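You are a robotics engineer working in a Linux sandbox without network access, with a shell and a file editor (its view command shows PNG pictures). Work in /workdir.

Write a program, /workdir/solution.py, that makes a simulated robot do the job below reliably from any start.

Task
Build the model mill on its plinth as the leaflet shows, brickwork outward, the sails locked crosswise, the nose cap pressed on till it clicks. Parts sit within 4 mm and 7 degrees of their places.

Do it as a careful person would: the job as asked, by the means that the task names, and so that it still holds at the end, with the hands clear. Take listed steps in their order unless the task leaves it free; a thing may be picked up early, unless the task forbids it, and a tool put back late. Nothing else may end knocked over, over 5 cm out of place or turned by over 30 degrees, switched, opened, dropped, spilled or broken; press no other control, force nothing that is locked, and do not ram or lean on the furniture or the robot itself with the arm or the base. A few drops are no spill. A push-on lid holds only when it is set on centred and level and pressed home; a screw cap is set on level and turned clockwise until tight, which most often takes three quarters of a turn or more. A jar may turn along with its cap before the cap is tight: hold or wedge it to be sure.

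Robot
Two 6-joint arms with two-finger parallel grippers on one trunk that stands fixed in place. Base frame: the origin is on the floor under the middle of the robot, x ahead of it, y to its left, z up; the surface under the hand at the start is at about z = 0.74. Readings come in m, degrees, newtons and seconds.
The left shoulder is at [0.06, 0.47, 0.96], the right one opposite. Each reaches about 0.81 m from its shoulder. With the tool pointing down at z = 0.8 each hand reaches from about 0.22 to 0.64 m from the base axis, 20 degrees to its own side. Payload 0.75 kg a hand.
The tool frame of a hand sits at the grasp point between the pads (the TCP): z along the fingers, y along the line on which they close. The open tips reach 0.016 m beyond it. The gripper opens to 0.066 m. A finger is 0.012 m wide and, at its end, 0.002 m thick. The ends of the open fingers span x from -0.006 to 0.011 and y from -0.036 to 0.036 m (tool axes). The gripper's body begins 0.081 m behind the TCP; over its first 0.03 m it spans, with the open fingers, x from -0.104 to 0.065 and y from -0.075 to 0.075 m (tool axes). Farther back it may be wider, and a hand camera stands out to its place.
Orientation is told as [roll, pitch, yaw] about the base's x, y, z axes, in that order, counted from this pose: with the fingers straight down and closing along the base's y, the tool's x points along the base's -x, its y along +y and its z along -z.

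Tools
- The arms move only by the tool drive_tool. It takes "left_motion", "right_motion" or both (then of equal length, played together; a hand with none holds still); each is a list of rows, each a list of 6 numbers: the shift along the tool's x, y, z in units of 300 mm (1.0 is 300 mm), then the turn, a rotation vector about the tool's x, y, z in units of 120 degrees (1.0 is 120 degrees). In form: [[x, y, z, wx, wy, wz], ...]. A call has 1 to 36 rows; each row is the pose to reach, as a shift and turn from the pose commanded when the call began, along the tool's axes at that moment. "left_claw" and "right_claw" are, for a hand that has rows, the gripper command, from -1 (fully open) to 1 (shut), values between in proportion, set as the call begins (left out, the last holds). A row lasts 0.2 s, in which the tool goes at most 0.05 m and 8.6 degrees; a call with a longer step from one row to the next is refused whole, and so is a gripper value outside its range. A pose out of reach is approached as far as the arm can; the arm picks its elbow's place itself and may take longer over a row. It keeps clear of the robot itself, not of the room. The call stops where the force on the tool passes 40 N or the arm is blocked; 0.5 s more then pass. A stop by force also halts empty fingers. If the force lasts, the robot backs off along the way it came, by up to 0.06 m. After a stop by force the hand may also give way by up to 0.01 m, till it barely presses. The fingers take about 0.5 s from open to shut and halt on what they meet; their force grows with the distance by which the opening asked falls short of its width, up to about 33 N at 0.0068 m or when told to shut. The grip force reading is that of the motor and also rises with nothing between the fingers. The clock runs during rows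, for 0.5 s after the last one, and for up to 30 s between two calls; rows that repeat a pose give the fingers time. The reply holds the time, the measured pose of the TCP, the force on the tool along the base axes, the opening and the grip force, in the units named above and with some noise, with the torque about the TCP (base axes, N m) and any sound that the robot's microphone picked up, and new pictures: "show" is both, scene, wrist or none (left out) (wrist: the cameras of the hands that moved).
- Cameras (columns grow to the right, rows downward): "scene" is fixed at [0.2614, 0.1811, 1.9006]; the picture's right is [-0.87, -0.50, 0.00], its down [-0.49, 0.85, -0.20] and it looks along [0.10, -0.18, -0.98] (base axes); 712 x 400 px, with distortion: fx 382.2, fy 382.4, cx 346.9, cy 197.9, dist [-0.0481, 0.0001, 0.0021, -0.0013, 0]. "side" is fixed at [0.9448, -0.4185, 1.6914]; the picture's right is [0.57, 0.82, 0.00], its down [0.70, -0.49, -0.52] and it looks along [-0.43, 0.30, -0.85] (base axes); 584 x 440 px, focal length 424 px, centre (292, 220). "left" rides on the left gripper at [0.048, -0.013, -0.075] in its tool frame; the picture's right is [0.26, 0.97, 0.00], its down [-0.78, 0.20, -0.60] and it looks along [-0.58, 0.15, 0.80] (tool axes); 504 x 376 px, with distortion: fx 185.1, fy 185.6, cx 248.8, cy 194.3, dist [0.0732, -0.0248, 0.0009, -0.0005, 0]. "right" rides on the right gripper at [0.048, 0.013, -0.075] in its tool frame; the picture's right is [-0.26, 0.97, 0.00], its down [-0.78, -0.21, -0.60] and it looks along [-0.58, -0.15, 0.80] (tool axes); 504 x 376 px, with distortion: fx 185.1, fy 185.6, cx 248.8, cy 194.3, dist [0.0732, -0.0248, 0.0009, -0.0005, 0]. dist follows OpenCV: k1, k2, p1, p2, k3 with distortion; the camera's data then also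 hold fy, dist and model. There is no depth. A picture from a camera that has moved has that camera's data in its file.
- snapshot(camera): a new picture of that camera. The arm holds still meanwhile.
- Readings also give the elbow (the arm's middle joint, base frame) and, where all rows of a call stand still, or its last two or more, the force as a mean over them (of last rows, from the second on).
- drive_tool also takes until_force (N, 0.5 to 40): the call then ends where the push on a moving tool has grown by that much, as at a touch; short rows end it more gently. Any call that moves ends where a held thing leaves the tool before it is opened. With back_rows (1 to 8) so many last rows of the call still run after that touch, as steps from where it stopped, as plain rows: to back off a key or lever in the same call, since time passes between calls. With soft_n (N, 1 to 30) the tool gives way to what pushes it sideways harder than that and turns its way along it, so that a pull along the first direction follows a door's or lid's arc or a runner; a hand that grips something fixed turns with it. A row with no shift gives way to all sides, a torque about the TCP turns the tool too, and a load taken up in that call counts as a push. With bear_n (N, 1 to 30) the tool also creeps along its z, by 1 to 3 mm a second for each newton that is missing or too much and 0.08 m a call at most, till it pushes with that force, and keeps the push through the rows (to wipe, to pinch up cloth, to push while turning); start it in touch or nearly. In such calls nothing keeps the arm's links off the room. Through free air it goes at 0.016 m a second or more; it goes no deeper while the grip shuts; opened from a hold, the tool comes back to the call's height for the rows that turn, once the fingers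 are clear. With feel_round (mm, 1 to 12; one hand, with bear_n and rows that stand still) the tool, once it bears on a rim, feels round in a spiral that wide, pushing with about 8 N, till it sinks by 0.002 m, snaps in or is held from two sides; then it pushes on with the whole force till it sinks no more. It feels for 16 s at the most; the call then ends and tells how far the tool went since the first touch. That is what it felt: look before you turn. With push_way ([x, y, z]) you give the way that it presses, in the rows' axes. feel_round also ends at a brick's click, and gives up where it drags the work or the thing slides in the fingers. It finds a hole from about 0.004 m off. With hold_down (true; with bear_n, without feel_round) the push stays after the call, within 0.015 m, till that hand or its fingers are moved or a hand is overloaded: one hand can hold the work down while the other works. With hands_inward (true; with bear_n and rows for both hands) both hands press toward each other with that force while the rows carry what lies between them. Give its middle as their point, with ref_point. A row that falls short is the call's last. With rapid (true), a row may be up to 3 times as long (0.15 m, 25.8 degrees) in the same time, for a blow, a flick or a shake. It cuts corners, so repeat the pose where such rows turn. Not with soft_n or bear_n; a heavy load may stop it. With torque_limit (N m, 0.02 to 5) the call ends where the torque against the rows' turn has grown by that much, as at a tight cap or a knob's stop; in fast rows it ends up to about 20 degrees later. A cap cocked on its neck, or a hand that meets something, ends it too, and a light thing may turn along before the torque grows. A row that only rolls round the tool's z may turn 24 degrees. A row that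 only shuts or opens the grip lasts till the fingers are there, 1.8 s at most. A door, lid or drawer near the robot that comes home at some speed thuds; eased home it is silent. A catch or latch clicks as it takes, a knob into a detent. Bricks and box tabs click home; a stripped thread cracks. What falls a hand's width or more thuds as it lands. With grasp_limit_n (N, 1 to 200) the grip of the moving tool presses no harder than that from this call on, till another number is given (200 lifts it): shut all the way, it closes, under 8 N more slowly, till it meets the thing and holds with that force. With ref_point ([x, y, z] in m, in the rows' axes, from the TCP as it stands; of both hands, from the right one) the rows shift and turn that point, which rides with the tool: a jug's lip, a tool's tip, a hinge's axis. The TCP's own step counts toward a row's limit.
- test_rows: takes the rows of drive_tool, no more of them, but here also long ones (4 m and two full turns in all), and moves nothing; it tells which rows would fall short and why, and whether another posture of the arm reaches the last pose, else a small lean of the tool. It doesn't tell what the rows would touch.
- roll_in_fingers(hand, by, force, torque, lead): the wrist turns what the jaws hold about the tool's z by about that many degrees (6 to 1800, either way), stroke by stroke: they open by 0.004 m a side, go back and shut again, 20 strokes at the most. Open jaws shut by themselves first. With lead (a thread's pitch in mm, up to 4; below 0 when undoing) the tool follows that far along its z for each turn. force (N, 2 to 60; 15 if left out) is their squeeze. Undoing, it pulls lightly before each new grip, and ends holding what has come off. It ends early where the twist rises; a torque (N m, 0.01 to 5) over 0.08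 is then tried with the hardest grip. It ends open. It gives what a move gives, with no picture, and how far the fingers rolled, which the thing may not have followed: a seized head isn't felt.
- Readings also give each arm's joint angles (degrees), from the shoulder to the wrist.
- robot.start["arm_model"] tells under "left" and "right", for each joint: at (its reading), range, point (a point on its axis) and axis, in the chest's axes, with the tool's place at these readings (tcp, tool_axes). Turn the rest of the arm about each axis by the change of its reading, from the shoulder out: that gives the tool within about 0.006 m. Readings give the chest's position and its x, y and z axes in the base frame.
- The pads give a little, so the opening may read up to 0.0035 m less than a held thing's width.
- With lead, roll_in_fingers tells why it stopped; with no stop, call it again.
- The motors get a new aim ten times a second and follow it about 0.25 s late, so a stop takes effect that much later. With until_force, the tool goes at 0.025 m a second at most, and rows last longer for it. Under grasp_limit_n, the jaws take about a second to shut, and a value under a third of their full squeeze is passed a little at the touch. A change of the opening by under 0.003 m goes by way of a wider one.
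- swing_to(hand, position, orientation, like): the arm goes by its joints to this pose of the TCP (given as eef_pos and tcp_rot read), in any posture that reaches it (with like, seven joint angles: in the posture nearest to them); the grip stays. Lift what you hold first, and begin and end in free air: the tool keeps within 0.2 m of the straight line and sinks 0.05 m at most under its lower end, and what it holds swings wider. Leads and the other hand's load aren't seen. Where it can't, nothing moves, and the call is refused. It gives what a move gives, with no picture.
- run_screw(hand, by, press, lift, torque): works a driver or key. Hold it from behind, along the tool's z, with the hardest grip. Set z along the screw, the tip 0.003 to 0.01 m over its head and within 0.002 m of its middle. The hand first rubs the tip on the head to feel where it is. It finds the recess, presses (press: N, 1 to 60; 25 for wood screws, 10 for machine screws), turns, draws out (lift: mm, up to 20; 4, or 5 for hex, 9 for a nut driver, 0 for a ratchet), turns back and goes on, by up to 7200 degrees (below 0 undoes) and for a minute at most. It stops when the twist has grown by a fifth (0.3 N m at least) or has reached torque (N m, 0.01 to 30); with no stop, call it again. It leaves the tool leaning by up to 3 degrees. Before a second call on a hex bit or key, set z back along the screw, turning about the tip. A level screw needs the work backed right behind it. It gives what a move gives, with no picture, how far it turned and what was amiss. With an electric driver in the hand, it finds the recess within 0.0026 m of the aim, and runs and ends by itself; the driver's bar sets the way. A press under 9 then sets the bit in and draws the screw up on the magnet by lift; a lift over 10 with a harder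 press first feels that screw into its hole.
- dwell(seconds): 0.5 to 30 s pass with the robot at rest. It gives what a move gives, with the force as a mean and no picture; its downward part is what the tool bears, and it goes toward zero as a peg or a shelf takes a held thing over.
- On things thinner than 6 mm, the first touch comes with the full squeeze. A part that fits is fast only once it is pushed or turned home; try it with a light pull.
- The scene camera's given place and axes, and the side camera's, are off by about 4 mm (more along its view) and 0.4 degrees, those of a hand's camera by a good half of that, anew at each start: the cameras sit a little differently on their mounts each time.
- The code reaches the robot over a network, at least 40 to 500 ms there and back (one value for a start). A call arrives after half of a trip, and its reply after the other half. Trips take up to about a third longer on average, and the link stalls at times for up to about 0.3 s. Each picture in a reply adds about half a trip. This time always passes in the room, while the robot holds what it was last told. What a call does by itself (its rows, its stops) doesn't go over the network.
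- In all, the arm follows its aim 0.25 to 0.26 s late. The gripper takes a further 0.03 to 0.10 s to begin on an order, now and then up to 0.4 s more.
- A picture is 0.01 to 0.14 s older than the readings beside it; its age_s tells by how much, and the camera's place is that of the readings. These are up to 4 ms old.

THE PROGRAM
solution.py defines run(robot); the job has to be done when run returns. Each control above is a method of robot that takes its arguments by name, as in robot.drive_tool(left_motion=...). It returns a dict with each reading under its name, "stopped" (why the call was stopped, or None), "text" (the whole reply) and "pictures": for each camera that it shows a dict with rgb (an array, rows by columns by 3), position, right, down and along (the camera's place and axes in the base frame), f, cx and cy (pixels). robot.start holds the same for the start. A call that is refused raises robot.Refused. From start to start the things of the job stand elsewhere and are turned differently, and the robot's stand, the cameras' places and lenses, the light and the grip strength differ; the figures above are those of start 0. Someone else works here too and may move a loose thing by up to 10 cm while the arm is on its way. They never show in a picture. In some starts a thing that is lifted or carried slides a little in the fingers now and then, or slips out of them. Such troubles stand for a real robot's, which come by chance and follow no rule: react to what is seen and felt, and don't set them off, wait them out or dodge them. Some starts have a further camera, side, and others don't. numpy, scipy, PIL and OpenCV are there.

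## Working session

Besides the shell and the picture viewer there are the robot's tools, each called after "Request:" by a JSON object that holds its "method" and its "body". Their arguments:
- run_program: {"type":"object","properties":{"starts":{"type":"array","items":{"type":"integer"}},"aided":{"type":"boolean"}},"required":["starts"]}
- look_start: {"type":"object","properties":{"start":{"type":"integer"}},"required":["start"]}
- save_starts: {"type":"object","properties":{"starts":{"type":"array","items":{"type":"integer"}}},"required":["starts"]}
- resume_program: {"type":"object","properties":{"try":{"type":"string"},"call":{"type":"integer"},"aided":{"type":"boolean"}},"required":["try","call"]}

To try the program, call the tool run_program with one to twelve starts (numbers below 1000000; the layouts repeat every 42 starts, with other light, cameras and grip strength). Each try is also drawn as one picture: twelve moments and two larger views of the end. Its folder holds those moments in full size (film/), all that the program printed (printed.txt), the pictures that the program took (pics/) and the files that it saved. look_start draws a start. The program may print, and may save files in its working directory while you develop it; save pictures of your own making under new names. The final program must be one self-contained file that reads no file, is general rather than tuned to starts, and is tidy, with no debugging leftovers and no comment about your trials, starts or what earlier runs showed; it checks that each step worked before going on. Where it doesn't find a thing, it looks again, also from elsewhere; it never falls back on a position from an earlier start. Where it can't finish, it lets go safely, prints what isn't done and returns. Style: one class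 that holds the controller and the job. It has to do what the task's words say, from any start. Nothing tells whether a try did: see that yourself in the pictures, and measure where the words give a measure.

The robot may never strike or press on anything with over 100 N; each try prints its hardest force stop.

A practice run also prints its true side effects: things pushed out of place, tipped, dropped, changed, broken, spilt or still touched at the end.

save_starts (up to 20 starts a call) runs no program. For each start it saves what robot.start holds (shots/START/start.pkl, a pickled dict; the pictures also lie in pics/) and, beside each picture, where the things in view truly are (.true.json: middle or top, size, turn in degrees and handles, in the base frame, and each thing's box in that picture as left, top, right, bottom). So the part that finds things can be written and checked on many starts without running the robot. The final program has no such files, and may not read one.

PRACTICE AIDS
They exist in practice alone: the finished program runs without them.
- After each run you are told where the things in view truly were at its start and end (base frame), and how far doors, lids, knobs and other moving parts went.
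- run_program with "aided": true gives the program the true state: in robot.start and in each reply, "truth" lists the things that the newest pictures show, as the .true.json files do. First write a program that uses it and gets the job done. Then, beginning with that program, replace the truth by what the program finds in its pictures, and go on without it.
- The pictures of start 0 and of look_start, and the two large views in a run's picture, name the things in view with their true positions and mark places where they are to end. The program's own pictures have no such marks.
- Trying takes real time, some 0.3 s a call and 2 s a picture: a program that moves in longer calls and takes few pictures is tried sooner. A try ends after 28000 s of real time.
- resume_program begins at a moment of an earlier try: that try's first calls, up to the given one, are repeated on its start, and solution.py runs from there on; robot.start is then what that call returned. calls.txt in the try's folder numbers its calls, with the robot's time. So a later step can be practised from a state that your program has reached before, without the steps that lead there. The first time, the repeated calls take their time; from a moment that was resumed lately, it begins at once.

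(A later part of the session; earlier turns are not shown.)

```bash
cd /workdir; cat src/g_search.py
```

```text
    # ------------------------------------------------------------ finding things

    def find_mat(self):
        """Finds the green plinth and the mat that it stands on; the mat's pose then anchors the estimate."""
        spots = level_grid((0.2, 0.85), (-0.45, 0.45), 5 * MM) + Z * (TABLE_HEIGHT + MAT_THICKNESS)
        for camera in (self.cameras + [arm.camera for arm in self.arms]) * 2:
            view = self.snapshot(camera)
            green = look_up(view, tint_of(view, ("green",)), project(view, carry(inverse(view.pose), spots + PLINTH_ON_MAT[:3, 3])))
            guess = pose(spots.reshape(-1, 3)[np.argmax(cv2.blur(np.float32(green), (30, 30)))]) @ PLINTH_ON_MAT
            fit = align(self.plinth.model, [self.sight(view, guess, self.plinth)], np.diag(spread(np.array([6, 6, 1]), np.array([0.1, 0.1, 2])) ** 2), self.random)
            if fit.score > DOUBTFUL:
                guess = guess @ fit.move @ inverse(PLINTH_ON_MAT)
                fit = align(self.mat.model, [self.sight(view, guess, self.mat)], np.diag(spread(np.array([3, 3, 1]), np.array([0.1, 0.1, 1])) ** 2), self.random)
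                self.put(self.mat, guess @ fit.move, spread(0, 0))
                self.put(self.plinth, self.mat.value @ PLINTH_ON_MAT, spread(np.array([0.6, 0.6, 0.3]), np.array([0.1, 0.1, 0.4])))
                self.room = [(shape(SURROUNDINGS, pitch=500), self.mat.value), (shape(ROBOT_STAND, pitch=500), np.eye(4))]
                self.track(view, self.mat, needed=DOUBTFUL)
                return
        raise Trouble("the plinth was not found")

    def guesses(self, view, thing, frames, shifts, tolerance):
        """For each pose, its best shift and how well the picture bears that out; the best come first."""
        back, blockers, tint, found = inverse(view.pose), self.sight(view, frames[0], thing)[2], tint_of(view, thing.model.colours), []
        for frame in frames:
            edges = visible_edges(view, thing.model, back @ frame, blockers, 110)
            pixels = project(view, np.float32(carry(back @ frame, edges.points) + (shifts @ back[:3, :3].T)[:, None]))
            scores = edge_support(view, edges, pixels, tolerance, tint) @ edges.weight / (edges.weight.sum() + 4)
            found.append((scores.max(), shifted(frame, shifts[scores.argmax()])))
        return sorted(found, key=lambda guess: -guess[0])

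    def find_leaflet(self, views):
        """Places the leaflet's easel, which the arms have to keep clear of; unseen, it is taken to be close by."""
        frames = [self.mat.value @ place(240, 0, -11, yaw) for yaw in range(-18, 19, 3)]
        shifts = level_grid((-0.07, 0.09), (-0.18, 0.18), 7 * MM).reshape(-1, 3)
        best = DOUBTFUL, self.mat.value @ place(190, 0, -11)
        for _, guess in [guess for view in views for guess in self.guesses(view, self.leaflet, frames, shifts, 3)[:2]]:
            fit = align(self.leaflet.model, [self.sight(view, guess, self.leaflet) for view in views], np.diag(spread(4, 1) ** 2), self.random)
            best = max(best, (fit.score, guess @ fit.move), key=lambda choice: choice[0])
        self.put(self.leaflet, best[1], spread(0, 0))

    def ground(self, points, but, ceiling=np.inf):
        """The height of the table, or of what is on it, at the places of the points."""
        heights = np.full(len(points), self.mat.value[2, 3] - MAT_THICKNESS)
        for thing in self.things():
            if thing not in (but, self.leaflet) and not thing.holder:
                near = np.linalg.norm((points - self.middle(thing))[:, :2], axis=1) < thing.model.radius
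                if near.any():
                    heights[near] = np.maximum(heights[near], top_of(thing.model, thing.value, points[near], ceiling))
        return heights

    def relief(self, thing, spot, reach):
        """A quick stand-in for `ground` around a spot at which the thing is."""
        pitch, half = 2 * MM, thing.model.radius + reach
        grid = spot + level_grid((-half, half), (-half, half), pitch)
        heights = self.ground(grid.reshape(-1, 3), thing, spot[2] + 30 * MM).reshape(grid.shape[:2])
        return lambda points: heights[tuple(np.clip(np.int32((points - grid[0, 0])[:, :2] / pitch + 0.5), 0, len(grid) - 1).T)]

    def ways_to_lie(self, thing, spot, reach):
        """Poses that the thing may have within reach of a spot."""
        model = thing.model
        count = max(24 // sum(like[2, 2] > 0 for like in model.likenesses), 1)
        around = spot + level_grid(*[span(2 * model.radius + reach)] * 2, 4 * MM).reshape(-1, 3)
        ground = self.relief(thing, spot, reach)
        heights = ground(around[np.linalg.norm(around - spot, axis=1) < model.radius + reach / 2])
        uneven, frames = np.ptp(heights) > 2 * MM, []
        for rest in model.rests:
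            for turn in spins(24)[:count if abs(rest[2, 2]) > 0.99 else 24, :3, :3] @ rest:
                frame = pose(spot - turn @ model.centre, turn)
                kept = [shifted(frame, Z * (np.median(heights) - carry(frame, model.corners)[:, 2].min()))]
                for shift in np.array([0 * X, X, -X, Y, -Y]) * 0.6 * reach if uneven else ():
                    new = come_to_rest(model, shifted(frame, shift), ground)
                    if all(np.abs(carry(new - old, model.corners)[:, 2]).max() > 5 * MM for old in kept):
                        kept.append(new)
                frames += kept
        return frames, uneven

    def unexplained(self, view, thing):
        """The pixels that show none of the other known things."""
        free = np.ones(view.rgb.shape[:2], np.uint8)
        bare = 1 if thing.model.colours[0] == "white" else 2  # the mat's label counts as bare mat unless the thing is white too
        for other, frame in view.fingers + self.blockers(view, thing):
            for solid in other.solids[bare if other is self.mat.model else 0:]:
                corners = carry(frame, solid)
                if corners[:, 2].min() > 0:
                    cv2.fillConvexPoly(free, cv2.convexHull(np.int32(project(view, corners))), 0)
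        return cv2.erode(free, np.ones((3, 3), np.uint8), iterations=2 if view.camera.holder else 1)

    def likely_spots(self, thing, views, count):
        """Places on the table where the pictures show the thing's colour among edges, and no known thing."""
        model, pitch = thing.model, 5 * MM
        spots = carry(self.mat.value, level_grid(*TABLE_AREA, pitch))
        heights = self.ground(spots.reshape(-1, 3), thing).reshape(spots.shape[:2])
        spots[..., 2] = cv2.medianBlur(np.float32(heights), 5) + (model.high - model.low).min() / 2
        total, weights = 0, 0.05
        for view in views:
            points = carry(inverse(view.pose), spots)
            pixels, scale = project(view, points), view.focal[0] / np.linalg.norm(points, axis=2)
            seen = in_sight(Record(**{**vars(view), "fingers": []}), points.reshape(-1, 3), []).reshape(scale.shape)
            steep = np.maximum(unit(view.pose[:3, 3] - spots)[..., 2], 0) ** 2
            free = self.unexplained(view, thing)
            weight = seen * look_up(view, free, pixels) * np.minimum(scale * MM, 1) * steep
            distances = np.array([cv2.distanceTransform(layer | 1 - free, cv2.DIST_L2, 3) for layer in edge_distances(view)])
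            busy = np.mean(look_up(view, distances, pixels, slice(None)) < 0.8 * scale * min(model.radius, 30 * MM) + 1, 0)
            total = total + weight * busy ** 3 * look_up(view, tint_of(view, model.colours[:1]), pixels) / 255
            weights = weights + weight
        likelihood = cv2.GaussianBlur(np.float32(total / weights), (0, 0), 0.3 * model.radius / pitch, borderType=cv2.BORDER_CONSTANT)
        room = self.clearance(np.insert(spots.reshape(-1, 1, 3), 3, 0, 2), [thing, self.mat], furniture=False)
        likelihood[room.reshape(scale.shape) < 0.5 * min(model.radius, 24 * MM)] *= 0.5
        likelihood[(np.abs(carry(inverse(self.leaflet.value), spots) - 0.2 * X) < 0.21).all(2)] = 0
        for spot in thing.false_spots:
            likelihood[np.linalg.norm(spots - spot, axis=2) < 25 * MM] *= 0.2
        self.likelihood = likelihood.copy()  # DEV
        for _ in range(count):
            best = np.unravel_index(likelihood.argmax(), likelihood.shape)
            if likelihood[best] > 0.02:
                yield spots[best]
            likelihood[np.linalg.norm(spots - spots[best], axis=2) < max(model.radius, 30 * MM)] = 0

    def judge(self, thing, guess, deviations, views):
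        """Refines a guess in the pictures that show it best; gives its score and pose."""
        model = thing.model
        sights = [self.sight(view, guess, thing) for view in self.best_views(thing, carry(guess, model.centre), views)]
        factor = adjoint(pose(model.centre, guess[:3, :3].T)) * deviations
        fit = align(model, sights, factor @ factor.T, self.random)
        frame = guess @ fit.move
        paint = paint_match(model, [self.sight(view, frame, thing) for view in views if model.patches])
        for other in self.things():
            if other is not thing:
                inside = depth_outside(model.planes, carry(inverse(frame) @ self.where(other), other.model.skin)) < -3.5 * MM
                if inside.sum() > 2 or np.linalg.norm(carry(frame, model.centre) - self.middle(other)) < 9 * MM:
                    return 0, frame
        return fit.score * (0.3 + 0.7 * paint) * fit.length / (fit.length + 10), frame

    def best_views(self, thing, centre, views):
        def worth(view):
            points = carry(inverse(view.pose), centre + box(1, 1, (0, 0.5)) * thing.model.radius)
            return np.mean(in_sight(view, points, self.sight(view, pose(centre), thing)[2])) ** 2 * view.focal[0] / np.linalg.norm(points[0])

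        worths = np.array([worth(view) for view in views])
        return [views[k] for k in np.argsort(-worths)[:3] if worths[k] > 0.3 * worths.max()]

    def identify(self, thing, spot, views):
        """The best of the ways in which the thing may lie at about that spot: its score and pose."""
        model, best = thing.model, (0, None)
        reach = max(0.4 * model.radius, 13 * MM)
        frames, uneven = self.ways_to_lie(thing, spot, reach)
        deviations = spread(3, np.array([5, 5, 6])) if uneven else spread(np.array([3, 3, 1.5]), np.array([2.5, 2.5, 6]))
        masks = {view: self.unexplained(view, thing) for view in self.best_views(thing, spot, views)}
        for view in list(masks)[:1]:
            tolerance = max(2.5, 0.14 * model.radius * view.focal[0] / np.linalg.norm(spot - view.pose[:3, 3]))
            guesses = self.guesses(view, thing, frames, level_grid((-reach, reach), (-reach, reach), reach / 5).reshape(-1, 3), tolerance)
            tried = []
            for score, guess in guesses:
                if score > max(0.2, 0.7 * guesses[0][0]) and len(tried) < 8:
                    if all(np.trace(np.swapaxes(old @ model.likenesses, 1, 2)[:, :3, :3] @ guess[:3, :3], 0, 1, 2).max() < 2.86 for old in tried):
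                        tried.append(guess)
                        score, frame = self.judge(thing, guess, deviations, views)
                        new = max(look_up(seen, mask, project(seen, carry(inverse(seen.pose) @ frame, model.skin))).mean()
                                  for seen, mask in masks.items())
                        best = max(best, (score * min(new / 0.6, 1), frame), key=lambda choice: choice[0])
        return best

    def find(self, thing, views, needed, anywhere):
        """Looks for a part in the pictures: in its holders, then all over the table."""
        choices = [self.judge(thing, self.mat.value @ holder, spread(1.5, 1.5), views) for holder in thing.holders]
        choices = [(score + 0.1, frame) for score, frame in choices if score > DOUBTFUL] + [(0, None)]
        for spot in self.likely_spots(thing, views, 5) if anywhere and max(score for score, _ in choices) < SURE + 0.1 else ():
            choices.append(self.identify(thing, spot, views))
            if choices[-1][0] > SURE + 0.2:
                break
        score, frame = max(choices, key=lambda choice: choice[0])
        thing.score = score  # DEV
        if score > needed:
            self.put(thing, frame, spread(2, min(0.1 / thing.model.radius, 5)))
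            thing.doubts = int(score < SURE + 0.15)

    def find_missing(self, views):
        """Looks for the large parts first; they then help to place the pictures in which the rest is sought."""
        for thing in sorted(self.parts, key=lambda thing: (len(thing.holders) < 4, -thing.model.radius, "door" not in thing.name)):
            if not thing.known and thing.model.radius > 30 * MM:
                self.find(thing, views, SURE + 0.1, anywhere=len(thing.holders) < 4)
        self.study_again(views)
        for thing in sorted(self.parts, key=lambda thing: -thing.model.radius):
            if not thing.known:
                self.find(thing, views, SURE - 0.1, anywhere=True)

    def look_over(self, spots, distance):
        """Pictures of places on the table from above, each by the hand on that side."""
        views = []
        for spot in spots:
            arm = self.arms[int(spot[1] < self.mat.value[1, 3] / 2)]
            if np.linalg.norm((self.other(arm).tool[:3, 3] - spot)[:2]) < 0.25:
                self.go_home(self.other(arm))
            if self.face(arm, spot, [distance, distance + 0.04], lambda ways: 5 * (1 - ways[:, 2])):
                views.append(self.look(arm.camera))
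        return views

    def survey(self):
        for arm in self.arms:
            self.regain_aim(arm)
            self.calibrate_camera(arm)
            self.go_home(arm)
        self.find_mat()
        self.find_leaflet([self.look(camera) for camera in self.cameras])
        views = [self.look(camera) for camera in self.cameras]
        for arm in self.arms:
            for way in ((0, 0.3, 1), (-1, -0.3, 0.7), (0.2, 1, 0.6), (-0.6, 0.6, 1)):
                way = unit(np.multiply(way, (1, arm.side, 1)))
                if self.face(arm, self.plinth.value[:3, 3], [0.11, 0.14], lambda ways: 6 * (1 - ways @ way)):
                    view = self.snapshot(arm.camera)
                    self.track(view, self.plinth, SLACKS[:1] * 6, needed=SURE + 0.1)
                    self.study(view)
            views += self.look_over(carry(self.mat.value, np.array([(x, y * arm.side, 0) for x, y in SURVEY]) * MM), 0.17)
            self.go_home(arm)
            self.calibrate_camera(arm)
        self.views = views  # DEV
        self.find_missing(views)
        for thing in self.parts:
            if not thing.known or thing.doubts and thing.model.radius < 30 * MM:
                with contextlib.suppress(Trouble):
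                    self.locate(thing)

    def search(self, thing):
        """Looks for a lost part: at likely spots, then all over the table, from where it last was outward."""
        for arm in self.arms:
            self.go_home(arm)
            if not arm.load:
                self.set_gap(arm, WIDEST)
        last = np.r_[self.middle(thing)[:2], self.mat.value[2, 3]]
        views = [self.look(camera) for camera in self.cameras]
        everywhere = carry(self.mat.value, np.array([(x, y * side, 0) for x, y in SURVEY for side in (1, -1)]) * MM)
        for spots in [*self.likely_spots(thing, views, 3), last], everywhere:
            for spot in sorted(spots, key=lambda spot: np.linalg.norm(spot - last)):
                views += self.look_over([spot], 0.15)
                self.find(thing, views[-2:], SURE + 0.1, anywhere=True)
                if thing.known:
                    return
        self.find(thing, views, SURE - 0.1, anywhere=True)
        if not thing.known:
            raise Trouble(f"the {thing.name} was not found")
```

```bash
cd /workdir; cat src/a_geometry.py
```

```text
"""Builds the model mill with two arms, guided by matching models of the parts to the pictures."""
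import contextlib
import itertools
import re

import cv2
import numpy as np
from scipy.spatial import ConvexHull
from scipy.spatial.transform import Rotation

MM = 0.001
DEG = np.pi / 180
X, Y, Z = np.eye(3)


class Record:
    """A bundle of named values."""

    def __init__(self, **values):
        vars(self).update(values)


# ---------------------------------------------------------------- poses

def rotation(vector):
    return Rotation.from_rotvec(vector).as_matrix()


def pose(at=(0, 0, 0), turn=(0, 0, 0)):
    """A 4 x 4 pose from a position and a rotation vector or matrix."""
    result = np.eye(4)
    result[:3, :3] = turn if np.ndim(turn) == 2 else cv2.Rodrigues(np.array(turn, float))[0]
    result[:3, 3] = at
    return result


def place(x=0, y=0, z=0, yaw=0):
    """A pose from millimetres and degrees."""
    return pose(np.array([x, y, z]) * MM, Z * yaw * DEG)


def inverse(frame):
    return pose(-frame[:3, 3] @ frame[:3, :3], frame[:3, :3].T)


def carry(frame, points):
    return points @ frame[:3, :3].T + frame[:3, 3]


def carry_each(frames, points):
    return points @ np.swapaxes(frames[..., :3, :3], -1, -2) + frames[..., None, :3, 3]


def shifted(frames, by):
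    frames = frames.copy()
    frames[..., :3, 3] += by
    return frames


def nudged(frame, twist):
    """The frame after a small shift and turn in its own axes."""
    return frame @ pose(twist[:3], twist[3:])


def twist_between(start, end):
    step = inverse(start) @ end
    return np.r_[step[:3, 3], Rotation.from_matrix(step[:3, :3]).as_rotvec()]


def apart(first, second):
    """Distance and angle between two poses."""
    twist = twist_between(first, second)
    return np.linalg.norm(twist[:3]), np.linalg.norm(twist[3:])


def adjoint(frame):
    """Maps a twist in the frame's axes to one in its parent's."""
    x, y, z = frame[:3, 3]
    result = np.zeros((6, 6))
    result[:3, :3] = result[3:, 3:] = frame[:3, :3]
    result[:3, 3:] = np.array([[0, -z, y], [z, 0, -x], [-y, x, 0]]) @ frame[:3, :3]
    return result


def unit(vectors):
    return vectors / np.maximum(np.linalg.norm(vectors, axis=-1, keepdims=True), 1e-12)


def turn_onto(start, end):
    """The least rotation that takes one direction onto another."""
    axis = np.cross(start, end)
    if np.linalg.norm(axis) < 1e-9:
        return np.eye(3) if start @ end > 0 else rotation(unit(np.cross(start, [0.001, 1, 0.002])) * np.pi)
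    return rotation(unit(axis) * np.arctan2(np.linalg.norm(axis), start @ end))


def frames_of(at, y, z):
    """Poses at the given places with the given z axes, and y axes as near to the given ones as can be."""
    at, y, z = np.broadcast_arrays(at, y, unit(z))
    x = unit(np.cross(y, z))
    frames = np.zeros(at.shape[:-1] + (4, 4))
    frames[..., :3, :] = np.stack([x, np.cross(z, x), z, at], -1)
    frames[..., 3, 3] = 1
    return frames


def level_grid(xs, ys, pitch):
    x, y = np.meshgrid(*(np.arange(low, high + pitch / 2, pitch) for low, high in (xs, ys)), indexing="ij")
    return np.stack([x, y, 0 * x], -1)


def spread(shift_mm, turn_deg):
    """Standard deviations of a twist; each argument is one number or three."""
    return np.r_[np.ones(3) * shift_mm * MM, np.ones(3) * turn_deg * DEG]


# ---------------------------------------------------------------- shapes (given in millimetres)

SHARP, ROUND, DRAWN = range(3)
SLOPES = level_grid((-1, 1), (-1, 1), 0.25).reshape(-1, 3)


def span(extent):
    return extent if np.ndim(extent) else (-extent / 2, extent / 2)


def box(x, y, z):
    """Corners of a box; each extent is a (low, high) pair or a centred length."""
    return np.array(list(itertools.product(span(x), span(y), span(z))), float)


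def prism(outline, axis, extent):
    return np.vstack([np.insert(np.array(outline, float), axis, end, axis=1) for end in span(extent)])


def circle(across, z, sides=16):
    angles = (np.arange(sides) + 0.5) * 2 * np.pi / sides
    radius = across / 2 / np.cos(np.pi / sides)
    return np.c_[radius * np.cos(angles), radius * np.sin(angles), np.full(sides, z)]


def turned(*levels, sides=16):
    """Corners of a convex body of revolution from (width, height) levels."""
    return np.vstack([circle(across, z, sides) for across, z in levels])


def rectangle(first, second, axis, level):
    (a, b), (c, d) = span(first), span(second)
    return np.insert(np.array([[a, c], [b, c], [b, d], [a, d]], float), axis, level, axis=1)


def moved(points, x=0, y=0, yaw=0):
    return points @ rotation(Z * yaw * DEG).T + [x, y, 0]


def mirrored(half):
    return list(half) + [(-a, b) for a, b in half if a]


def hull_of(corners):
    """Face planes of a convex solid, and its edges as (corner, corner, normal, normal)."""
    hull = ConvexHull(corners)
    planes = hull.equations[np.unique(hull.equations.round(5) + 0.0, axis=0, return_index=True)[1]]
    edges = []
    for face, neighbours in enumerate(hull.neighbors):
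        for other in neighbours[neighbours > face]:
            first, second = hull.equations[[face, other], :3]
            if first @ second < 0.9995:
                edges.append((*np.intersect1d(hull.simplices[face], hull.simplices[other]), first, second))
    return planes, edges, hull.simplices


def depth_outside(planes, points):
    """For each point, about how far it is outside the nearest solid (negative inside)."""
    heights = points @ planes[..., :3].reshape(-1, 3).T + planes[..., 3].ravel()
    return heights.reshape(len(points), *planes.shape[:2]).max(2).min(1)


def skin_of(triangles, pitch):
    """Points that cover the triangles at about the given pitch."""
    points = []
    for a, b, c in triangles:
        count = int(max(np.linalg.norm(side) for side in (a - b, b - c, c - a)) / pitch * 1.5) + 1
        u, v = np.nonzero(np.add.outer(np.arange(count + 1), np.arange(count + 1)) <= count)
        points.append(a + np.outer(u / count, b - a) + np.outer(v / count, c - a))
    points = np.vstack(points)
    return points[np.unique(np.round(points / pitch), axis=0, return_index=True)[1]]


def shape(solids, marks=(), pitch=2.0):
    """A model from convex solids and from outlines (corners, outward normal) drawn on them."""
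    corners, planes, lines, triangles = [], [], [], []
    for solid in solids:
        faces, edges, facets = hull_of(solid * MM)
        lines += [(a + len(corners), b + len(corners), n, m, ROUND if n @ m > 0.85 else SHARP) for a, b, n, m in edges]
        planes.append(faces)
        triangles += list(solid[facets] * MM)
        corners += list(solid * MM)
    solid_corners = np.array(corners)
    for outline, normal in marks:
        ring = np.arange(len(outline)) + len(corners)
        lines += [(a, b, normal, normal, DRAWN) for a, b in zip(ring, np.roll(ring, 1))]
        corners += list(outline * MM)
    corners = np.array(corners)
    planes = np.array([np.resize(faces, (max(map(len, planes)), 4)) for faces in planes])
    start, end, first, second, kind = map(np.array, zip(*lines))
    length = np.linalg.norm(corners[end] - corners[start], axis=1)
    counts = np.maximum(np.round(length / (pitch * MM)), 1).astype(int)
    line = np.repeat(np.arange(len(lines)), counts)
    share = np.concatenate([(np.arange(count) + 0.5) / count for count in counts])[:, None]
    start, end, first, second, kind = start[line], end[line], first[line], second[line], kind[line]
    points = corners[start] * (1 - share) + corners[end] * share
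    exposed = np.ones(len(points), bool)
    for normal, other in ((first, second), (second, first)):
        inward = unit(normal * np.sum(normal * other, 1, keepdims=True) - other)
        exposed &= depth_outside(planes, points + (0.2 * normal + 0.1 * inward) * MM) > 0
    keep = exposed | (kind == DRAWN)
    low, high = solid_corners.min(0), solid_corners.max(0)
    centre = (low + high) / 2
    radius = np.linalg.norm(solid_corners - centre, axis=1).max()
    volumes = [ConvexHull(solid).volume for solid in solids]
    return Record(planes=planes, corners=solid_corners, centre=centre, radius=radius, low=low, high=high,
                  solids=[solid * MM for solid in solids], skin=skin_of(triangles, max(6 * MM, (ConvexHull(solid_corners).area / 200) ** 0.5)),
                  bounds=np.array([[solid.min(0), solid.max(0)] for solid in solids]) * MM,
                  balance=np.average([solid.mean(0) for solid in solids], 0, volumes) * MM,
                  points=points[keep], along=unit(corners[end] - corners[start])[keep],
                  step=(length / counts)[line][keep], first=first[keep], second=second[keep], kind=kind[keep])


def gaps_to(model, frame, balls, enough):
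    """Distance from each ball (x, y, z, radius) to the model; beyond `enough` it is only a lower bound."""
    points = carry(inverse(frame), balls[:, :3])
    gaps = np.linalg.norm(points - np.clip(points, model.low, model.high), axis=1) - balls[:, 3]
    near = np.nonzero(gaps < enough)[0]
    points, radii, least = points[near], balls[near, 3], np.full(len(near), enough)
    for planes, (low, high) in zip(model.planes, model.bounds) if len(near) else ():
        rough = np.linalg.norm(points - np.clip(points, low, high), axis=1)
        close = np.nonzero(rough - radii < least)[0]
        exact = (points[close] @ planes[:, :3].T + planes[:, 3]).max(1)
        exact = np.where(rough[close] > 0, np.maximum(exact, rough[close]), exact)
        least[close] = np.minimum(least[close], exact - radii[close])
    gaps[near] = least
    return gaps


def resting_turns(model, likenesses):
    """The turns in which the model can lie still on a flat surface."""
    hull = ConvexHull(model.corners)
    ups = []
    for normal, offset in zip(hull.equations[:, :3], hull.equations[:, 3]):
        foot = model.balance - normal * (normal @ model.balance + offset)
        slope = np.linalg.norm(np.cross(hull.equations[:, :3], normal), axis=1)
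        steady = (hull.equations[:, :3] @ foot + hull.equations[:, 3] < slope * MM + 1e-7).all()
        if steady and all(-normal @ like[:3, :3] @ up < np.cos(12 * DEG) for up in ups for like in likenesses):
            ups.append(-normal)
    return [turn_onto(up, Z) for up in ups]


def come_to_rest(model, frame, ground):
    """The pose that the model would sink and tip into; `ground` gives the heights under points."""
    for most in (0.3, 0.3, 0.2, 0.1, 0.03):
        points, balance = carry(frame, np.vstack([model.corners, model.skin])), carry(frame, model.balance)
        lifts = (ground(points) - points[:, 2] - most * SLOPES @ (points - balance).T).max(1)
        best = np.argmin(lifts + 0.2 * MM * most * np.abs(SLOPES).sum(1))
        frame = pose(balance + Z * lifts[best], most * SLOPES[best, [1, 0, 2]] * [1, -1, 0]) @ shifted(frame, -balance)
    return frame


def centred_at(model, spots, turns):
    """Poses that put the model's centre on each spot in each turn."""
    return np.reshape([pose(spot - turn @ model.centre, turn) for spot in spots for turn in turns], (-1, 4, 4))


def top_of(model, frame, points, ceiling):
    """The height of the model over each point's place, leaving out what hangs above the ceiling."""
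    planes = model.planes @ inverse(frame)
    slopes = np.where(np.abs(planes[..., 2]) < 1e-6, 1e-6, planes[..., 2])
    heights = -(np.tensordot(points[:, :2], planes[..., :2], (1, 2)) + planes[..., 3]) / slopes
    top, bottom = np.where(slopes > 0, heights, np.inf).min(2), np.where(slopes < 0, heights, -np.inf).max(2)
    return np.where(np.minimum(top, ceiling) > bottom, top, -np.inf).max(1)


def hides(model, frame, eye, points):
    """Which of the points the model, at that pose, hides from the eye."""
    back = inverse(frame)
    eye, points = carry(back, eye), carry(back, points)
    rays = points - eye
    with np.errstate(divide="ignore", invalid="ignore"):
        a, b = (model.low - eye) / rays, (model.high - eye) / rays
        near = np.nonzero(np.maximum(np.minimum(a, b).max(1), 0) < np.minimum(np.maximum(a, b).min(1), 1))[0]
        normals = model.planes[..., :3].reshape(-1, 3)
        heights = (normals @ eye + model.planes[..., 3].ravel() + 0.12 * MM).astype(np.float32)
        rates = (rays[near] @ normals.T).astype(np.float32)
        times = (-heights / rates).reshape(len(near), *model.planes.shape[:2])
    entering = rates.reshape(times.shape) < 0
    hidden = np.zeros(len(points), bool)
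    hidden[near] = (np.where(entering, times, 0).max(2) < np.where(entering, 1, times).min(2)).any(1)
    return hidden
```

```bash
cd /workdir; cat src/c_pictures.py; python3 mk.py; awk 'length>130' solution.py | wc -l; awk 'length>120' solution.py | wc -l; python3 -m pyflakes solution.py 2>&1 | head
```

```text
# ---------------------------------------------------------------- pictures

DIRECTIONS = 8
CONTRAST = np.array([[0.33, 0.34, 0.33], [0.8, -0.8, 0], [0.4, 0.4, -0.8]], np.float32)
TONES = np.array([[1 / 3, 1 / 3, 1 / 3], [1, -1, 0], [0.5, 0.5, -1]], np.float32)
SOFTNESS = np.array([0.2, 0.07, 0.07], np.float32)


def camera_pose(picture):
    return frames_of(np.array(picture["position"], float), np.array(picture["down"]), np.array(picture["along"], float))


def view_of(picture, mat_colour):
    """A picture with its lens, and room for what is worked out from it."""
    rgb = np.asarray(picture["rgb"], np.uint8)
    return Record(rgb=rgb, size=np.array(rgb.shape[1::-1]), distances=None, tints={},
                  mat_colour=mat_colour, focal=(picture["f"], picture.get("fy", picture["f"])),
                  centre=(picture["cx"], picture["cy"]), distortion=picture.get("dist", [0] * 5))


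def project(view, points):
    """Pixels of points given in the camera's axes; those out of sight land far outside."""
    x, y = points[..., 0], points[..., 1]
    depth = np.maximum(points[..., 2], 0.2 * np.sqrt(x * x + y * y) + 1e-9)
    x, y = x / depth, y / depth
    k1, k2, p1, p2, _ = view.distortion
    square = np.minimum(x * x + y * y, 3.2)
    gain = 1 + square * (k1 + k2 * square) + 2 * (p1 * y + p2 * x)
    pixels = np.empty(points.shape[:-1] + (2,), points.dtype)
    pixels[..., 0] = (x * gain + p2 * square) * view.focal[0] + view.centre[0]
    pixels[..., 1] = (y * gain + p1 * square) * view.focal[1] + view.centre[1]
    return pixels


def in_picture(view, pixels, border=3):
    return ((pixels > border) & (pixels < view.size - 1 - border)).all(-1)


def sample(image, pixels, method=cv2.INTER_LINEAR):
    grid = pixels.reshape(len(pixels), -1, 2).astype(np.float32)
    values = cv2.remap(image, grid, None, method, borderMode=cv2.BORDER_REPLICATE)
    return values.reshape(pixels.shape[:-1] + image.shape[2:])


def tint_of(view, colours):
    """How well (0 to 1) each pixel matches one of the named colours."""
    for name in set(colours) - set(view.tints):
        logs = np.log((np.arange(256)[:, None] + 8) / (view.mat_colour + 8)).astype(np.float32)
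        tones = cv2.transform(cv2.LUT(view.rgb, logs[None]), TONES / SOFTNESS[:, None])
        low, high = np.array(COLOURS[name], np.float32).T / SOFTNESS
        view.tints[name] = np.uint8(255 * np.exp(np.square(tones - np.clip(tones, low, high)) @ np.full(3, -0.5, np.float32)))
    return np.maximum.reduce([view.tints[name] for name in colours]) if colours else None


def in_sight(view, points, blockers):
    """Which points, in the camera's axes, are in the picture and behind neither a thing nor an arm."""
    seen = in_picture(view, project(view, points)) & (points[:, 2] > 0.01)
    blockers = [*view.fingers, *blockers]
    balls = np.array([*((*carry(at, other.centre), other.radius) for other, at in blockers), *view.arms])
    along = unit(points) @ balls[:, :3].T
    nearest = np.clip(along, 0, np.linalg.norm(points, axis=1, keepdims=True))
    crossed = np.sum(balls[:, :3] ** 2, 1) + nearest * (nearest - 2 * along) < balls[:, 3] ** 2
    seen &= ~crossed[:, len(blockers):].any(1)
    for (other, at), near in zip(blockers, crossed.T):
        doubt = seen & near
        if doubt.any():
            seen[doubt] = ~hides(other, at, np.zeros(3), points[doubt])
    return seen


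def visible_edges(view, model, frame, blockers=(), most=200):
    """Points on the model's edges that the camera sees; poses are in the camera's axes."""
    sight = unit(inverse(frame)[:3, 3] - model.points)
    first, second = np.sum(model.first * sight, 1), np.sum(model.second * sight, 1)
    outline = (first > 0) != (second > 0)
    facing = np.minimum(first, second)
    chosen = np.nonzero(outline | (model.kind == SHARP) & (facing > 0.1) | (model.kind == DRAWN) & (facing > 0.25))[0]
    points = carry(frame, model.points[chosen])
    pixels = project(view, points)
    stride = project(view, points + model.along[chosen] @ frame[:3, :3].T * model.step[chosen, None]) - pixels
    lengths = np.linalg.norm(stride, axis=1) * in_picture(view, pixels)
    gap = max(2.0, lengths.sum() / most)
    few = np.nonzero(np.diff(np.floor(np.r_[0, np.cumsum(lengths)] / gap)))[0]
    few = few[in_sight(view, points[few], [(model, frame), *blockers])]
    chosen, points, pixels = chosen[few], points[few], pixels[few]
    normals = unit(stride[few])[:, ::-1] * [1, -1]
    outward = (model.first[chosen] + model.second[chosen]) @ frame[:3, :3].T
    normals[np.sum((project(view, points + outward * 1e-4) - pixels) * normals, 1) < 0] *= -1
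    crease = ~outline[chosen] & (model.kind[chosen] == SHARP)
    return Record(points=model.points[chosen], pixels=pixels, normals=normals, outline=outline[chosen], crease=crease,
                  weight=np.where(crease, 0.4, 1), length=np.maximum(lengths[few], gap).sum())


def edge_rates(view, edges, frame):
    """Pixels by which each edge point moves along its normal for a twist of the model."""
    points = carry(frame, edges.points)
    pixels = project(view, points)
    slope = np.stack([np.sum((project(view, points + axis * 1e-6) - pixels) * edges.normals, 1) * 1e6
                      for axis in frame[:3, :3].T], 1)
    return np.c_[slope, np.cross(edges.points, slope)]


def find_edges(view, edges, reach, tint=None):
    """The three best steps in colour along each edge point's normal: offsets (pixels) and qualities."""
    offsets = np.arange(-2 * reach - 3, 2 * reach + 4) / 2
    across = edges.pixels[:, None] + offsets[:, None] * edges.normals[:, None]
    along = edges.normals[:, None, ::-1] * [1, -1]
    profile = np.mean([sample(view.rgb, across + along * side, cv2.INTER_CUBIC) for side in (-1, 0, 1)], 0) @ CONTRAST.T
    steps = np.linalg.norm(profile[:, 3:] + profile[:, 2:-1] - profile[:, 1:-2] - profile[:, :-3], axis=2) / 2
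    before, here, after = steps[:, :-2], steps[:, 1:-1], steps[:, 2:]
    peak = (here > before) & (here >= after) & (here > 1.6)
    where = offsets[2:-3] + 0.25 + 0.25 * (before - after) / np.minimum(before - 2 * here + after, -1e-6) * peak
    strength = here / (profile[:, 2:-3, 0] + 25)
    quality = peak * strength ** 2 / (strength ** 2 + np.where(edges.crease, 0.035, 0.06)[:, None] ** 2)
    if tint is not None:
        inside = sample(tint, edges.pixels[:, None] + (where[..., None] - 1.6) * edges.normals[:, None])
        quality = quality * np.where((edges.outline | edges.crease)[:, None], 0.12 + 0.88 * inside / 255, 1)
    best = np.argsort(-quality * np.exp(-0.5 * (where / reach) ** 2), axis=1)[:, :3]
    return np.take_along_axis(where, best, 1), np.take_along_axis(quality, best, 1)


def edge_distances(view):
    """For each direction and pixel, the distance in quarter pixels to the nearest edge that faces that way."""
    if view.distances is None:
        smooth = cv2.GaussianBlur(view.rgb @ CONTRAST.T, (0, 0), 0.6)
        dx, dy = (cv2.Scharr(smooth, -1, *order, scale=1 / 32) for order in ((1, 0), (0, 1)))
        xx, yy, xy = (dx * dx).sum(2), (dy * dy).sum(2), (dx * dy).sum(2)
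        angle = 0.5 * np.arctan2(2 * xy, xx - yy)
        size = np.sqrt(xx + yy)
        thin = cv2.Canny(*[(20 * size * part(angle)).astype(np.int16) for part in (np.cos, np.sin)], 25, 40, L2gradient=True)
        edge = (thin > 0) & (size > 0.024 * (smooth[..., 0] + 25))
        turns = angle * DIRECTIONS / np.pi
        facing = [np.abs((turns - k + DIRECTIONS / 2) % DIRECTIONS - DIRECTIONS / 2) < 0.95 for k in range(DIRECTIONS)]
        distances = [cv2.distanceTransform(np.uint8(~(edge & way)), cv2.DIST_L2, 3) for way in facing]
        view.distances = np.uint8(np.minimum(distances, 60) * 4)
    return view.distances


def look_up(view, maps, pixels, *layer):
    column, row = (np.minimum(np.maximum(pixels[..., k] + 0.5, 0), view.rgb.shape[1 - k] - 1).astype(np.int32) for k in (0, 1))
    return maps[(*layer, row, column)]


def edge_support(view, edges, pixels, tolerance, tint=None):
    """How well (0 to 1) the picture bears out each edge point if it lay at the given pixels."""
    direction = np.rint(np.arctan2(edges.normals[:, 1], edges.normals[:, 0]) * DIRECTIONS / np.pi).astype(int) % DIRECTIONS
    support = np.maximum(1 - look_up(view, edge_distances(view), pixels, direction) / (4.0 * tolerance), 0)
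    if tint is not None:
        inside = look_up(view, tint, pixels - edges.normals * (1 + 0.25 * tolerance))
        support = support * np.where(edges.outline | edges.crease, 0.15 + 0.85 * inside / 255, 1)
    return support


def rough_move(model, sights, edges, covariance, blur, random):
    """Samples moves of the model, ever closer to those that the pictures bear out."""
    best = np.zeros(6)
    for count, tolerance in zip((500, 200, 150, 150, 150), np.geomspace(np.clip(blur, 3, 9), 2.5, 5)):
        twists = random.multivariate_normal(best, covariance, count, check_valid="ignore")
        twists[0] = best
        moves = np.concatenate([rotation(twists[:, 3:]), twists[:, :3, None]], 2)
        scores = 0
        for (view, frame, _), seen in zip(sights, edges):
            pixels = project(view, carry(frame, carry_each(moves, seen.points)).astype(np.float32))
            scores = scores + edge_support(view, seen, pixels, tolerance, tint_of(view, model.colours)) @ seen.weight
        leaders = twists[np.argsort(-scores)[:20]]
        best, covariance = leaders[0], np.cov(leaders.T)
    return nudged(np.eye(4), best)


def align(model, sights, covariance, random):
    """Lays a model on its pictures. A sight is (view, the pose expected in the camera's axes, what may hide it).
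    Gives the model's move, what the pictures tell about it, and the share of its edges that they bear out."""
    def edges_after(move, most):
        return [visible_edges(view, model, frame @ move, blockers, most) for view, frame, blockers in sights]

    fit = Record(move=np.eye(4), information=np.zeros((6, 6)), score=0.0, length=0.0)
    edges = edges_after(fit.move, 220)
    if sum(len(seen.points) for seen in edges) < 10:
        return fit
    rates = np.vstack([edge_rates(view, seen, frame) for (view, frame, _), seen in zip(sights, edges)])
    blur = np.sqrt(np.mean(np.sum(rates @ covariance * rates, 1)))
    widths = (1.6, 1.0, 0.7, 0.7)
    if blur > 1.5:
        fit.move = rough_move(model, sights, edges_after(fit.move, 130), covariance * 1.5, blur, random)
        widths = (3.0, 2.2, 2.0) + widths
    prior = np.linalg.inv(covariance)
    for width in widths:
        if blur > 1.5 and width in (3.0, 1.6):
            edges = edges_after(fit.move, 220)
        information, pull, borne, total = np.zeros((6, 6)), np.zeros(6), 0.0, 1e-9
        for (view, frame, _), seen in zip(sights, edges):
            if len(seen.points):
                seen.pixels = project(view, carry(frame @ fit.move, seen.points))
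                offsets, quality = find_edges(view, seen, int(2 * width + 2), tint_of(view, model.colours))
                shares = quality * np.exp(-0.5 * (offsets / width) ** 2)
                borne, total = borne + shares.max(1) ** 0.7 @ seen.weight, total + seen.weight.sum()
                shares *= (seen.weight * min(1, 30 / len(shares)) / (shares.sum(1) + 0.15) / 0.6 ** 2)[:, None]
                rates = edge_rates(view, seen, frame @ fit.move)
                information += rates.T * shares.sum(1) @ rates
                pull += rates.T @ np.sum(shares * offsets, 1)
        step = np.linalg.solve(prior + information, pull - prior @ twist_between(np.eye(4), fit.move))
        fit = Record(move=nudged(fit.move, step), information=information, score=borne / total,
                     length=sum(seen.length for seen in edges))
    return fit


def paint_match(model, sights):
    """How well (0 to 1) the model's painted patches show their colours, going by the worst group of them."""
    matches = []
    for group in model.patches:
        found = []
        for (points, normal, colours, wanted), (view, frame, blockers) in itertools.product(group, sights):
            spots = carry(frame, points * MM)
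            seen = in_sight(view, spots, blockers) & (unit(spots) @ frame[:3, :3] @ normal < -0.25)
            found += list(1 - np.abs(wanted - look_up(view, tint_of(view, colours), project(view, spots[seen])) / 255))
        matches += [min(np.mean(found) / 0.55, 1)] if len(found) > 3 else []
    return min(matches, default=1.0)
2363 lines
26
83
python3.13: No module named pyflakes
```

```bash
cd /workdir; awk 'length>128 && !/# DEV/ {print FILENAME":"FNR":"length": "$0}' src/*.py | sed 's/src\///' ; python3 - <<'E'
import ast,re,collections
s=open('/workdir/solution.py').read();t=ast.parse(s)
names=[n.name for n in ast.walk(t) if isinstance(n,ast.FunctionDef)]+[x.id for n in t.body if isinstance(n,ast.Assign) for g in n.targets for x in ast.walk(g) if isinstance(x,ast.Name)]
print('unused',[n for n in set(names) if len(re.findall(r'\b'+n+r'\b',s))<2])
for f in ast.walk(t):
    if isinstance(f,ast.FunctionDef):
        st={x.id for x in ast.walk(f) if isinstance(x,ast.Name) and isinstance(x.ctx,ast.Store)}|{a.arg for a in f.args.args}
        ld={x.id for x in ast.walk(f) if isinstance(x,ast.Name) and isinstance(x.ctx,ast.Load)}
        u=st-ld-{'_'}
        if u:print(f.name,u)
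at=collections.Counter(x.attr for x in ast.walk(t) if isinstance(x,ast.Attribute) and isinstance(x.ctx,ast.Load))
print([k.arg for c in ast.walk(t) if isinstance(c,ast.Call) and getattr(c.func,'id',getattr(c.func,'attr','')) in('Record','unknown') for k in c.keywords if k.arg and k.arg not in at])
E
```

```text
a_geometry.py:223:143:                   solids=[solid * MM for solid in solids], skin=skin_of(triangles, max(6 * MM, (ConvexHull(solid_corners).area / 200) ** 0.5)),
b_models.py:66:133:     return fixture([box(339.5, 839.5, (-11, 0)), box(*label, (-1, -0.5)), *holders, *pins, *stops], [(rectangle(*label, 2, 0.3), Z)])
b_models.py:85:129:     faces = [(rectangle(52, (16, 42), 1, 3 * side), Y * side, (colour,), True) for side, colour in ((-1, "brick"), (1, "beech"))]
b_models.py:151:135:     patches = [[(points, side, paint, True) for side in (Z, -Z)] for points, paint in ((bar, (colour,)), (canvas, ("white", "beech")))]
d_arm.py:80:133:     blade = slab((-1.1, 15.9, 1.4), (9, 15.9, 1.4), (20.2, -41.3, 27.1), (-19.9, -54.3, 21.9), (-27.5, -58.3, 21.9), (12, -58.3, 22))
e_estimate.py:244:129:         sizes = {thing: prominence(thing) for thing in self.things() if thing not in (self.leaflet, *focus) and not thing.holder}
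f_motion.py:27:139:         for model, frame in self.room * furniture + [(thing.model, self.where(thing)) for thing in self.things() if thing not in ignoring]:
f_motion.py:37:134:         return np.minimum(self.clearance(balls, [arm.load], enough), least_gap(balls, self.arm_balls(other, other.joints, other.gap)))
f_motion.py:212:132:         costs = posture_cost(postures) + np.abs(postures - arm.joints) @ EFFORT + dislike(unit(eyes - point)) + 15 * distances[:, 0]
f_motion.py:220:136:                 hidden = any(hides(thing.model, thing.value, eyes[k], np.array(near))[0] for thing in self.things() if not thing.holder)
g_search.py:8:132:             green = look_up(view, tint_of(view, ("green",)), project(view, carry(inverse(view.pose), spots + PLINTH_ON_MAT[:3, 3])))
g_search.py:10:163:             fit = align(self.plinth.model, [self.sight(view, guess, self.plinth)], np.diag(spread(np.array([6, 6, 1]), np.array([0.1, 0.1, 2])) ** 2), self.random)
g_search.py:13:161:                 fit = align(self.mat.model, [self.sight(view, guess, self.mat)], np.diag(spread(np.array([3, 3, 1]), np.array([0.1, 0.1, 1])) ** 2), self.random)
g_search.py:15:131:                 self.put(self.plinth, self.mat.value @ PLINTH_ON_MAT, spread(np.array([0.6, 0.6, 0.3]), np.array([0.1, 0.1, 0.4])))
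g_search.py:23:135:         back, blockers, tint, found = inverse(view.pose), self.sight(view, frames[0], thing)[2], tint_of(view, thing.model.colours), []
g_search.py:37:143:             fit = align(self.leaflet.model, [self.sight(view, guess, self.leaflet) for view in views], np.diag(spread(4, 1) ** 2), self.random)
g_search.py:106:134:         likelihood = cv2.GaussianBlur(np.float32(total / weights), (0, 0), 0.3 * model.radius / pitch, borderType=cv2.BORDER_CONSTANT)
g_search.py:137:141:             return np.mean(in_sight(view, points, self.sight(view, pose(centre), thing)[2])) ** 2 * view.focal[0] / np.linalg.norm(points[0])
g_search.py:151:138:             guesses = self.guesses(view, thing, frames, level_grid((-reach, reach), (-reach, reach), reach / 5).reshape(-1, 3), tolerance)
g_search.py:155:146:                     if all(np.trace(np.swapaxes(old @ model.likenesses, 1, 2)[:, :3, :3] @ guess[:3, :3], 0, 1, 2).max() < 2.86 for old in tried):
g_search.py:179:131:         for thing in sorted(self.parts, key=lambda thing: (len(thing.holders) < 4, -thing.model.radius, "door" not in thing.name)):
h_plan.py:32:133:         return [step for step in self.steps if step.model is thing.model and step.base in self.built and step.name not in self.built]
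h_plan.py:44:131:         postures = self.postures(arm, np.array([tools, tools @ pose(-Z * STANDOFF), shifted(tools, way / 2), shifted(tools, way)]))
h_plan.py:56:142:         return self.reach_costs(arm, thing, seat @ thing.model.likenesses[:, None] @ tools, widths, seat[:3, 2] * (thing.model.entry + HOVER))
h_plan.py:75:130:         for (how, extras), thing, (arm, more) in itertools.product(zip(MAKESHIFTS, grasps.extras), things, zip(self.arms, to_go)):
h_plan.py:79:130:                 tools, widths = makeshift(likenesses[:, None] @ grasps.tools, grasps.widths, *how)[:, worth], grasps.widths[worth]
i_handling.py:36:131:             choices = [(score + 0.1, frame) for score, frame in (self.judge(thing, home, spread(1, 1.5), views) for home in homes)]
i_handling.py:156:131:             if self.look_on(self.other(arm), self.middle(thing), lambda ways: self.off_broadside(thing, ways), thing.model.radius):
i_handling.py:167:144:         return any(np.linalg.norm(carry(self.mat.value @ holder, thing.model.centre) - self.middle(thing)) < 5 * MM for holder in thing.holders)
j_job.py:38:130:         point = carry(self.built["head"].value, SHAFT_TIP + 15 * MM * X) if threading else carry(work.seat, Z * thing.model.entry)
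j_job.py:152:140:             aims = [self.aim_for(arm, self.postures(arm, shifted(tool, shift)), np.tanh(force @ leverage / 0.15) * (sign > 0), sign * force)
unused ['run']
[]
```

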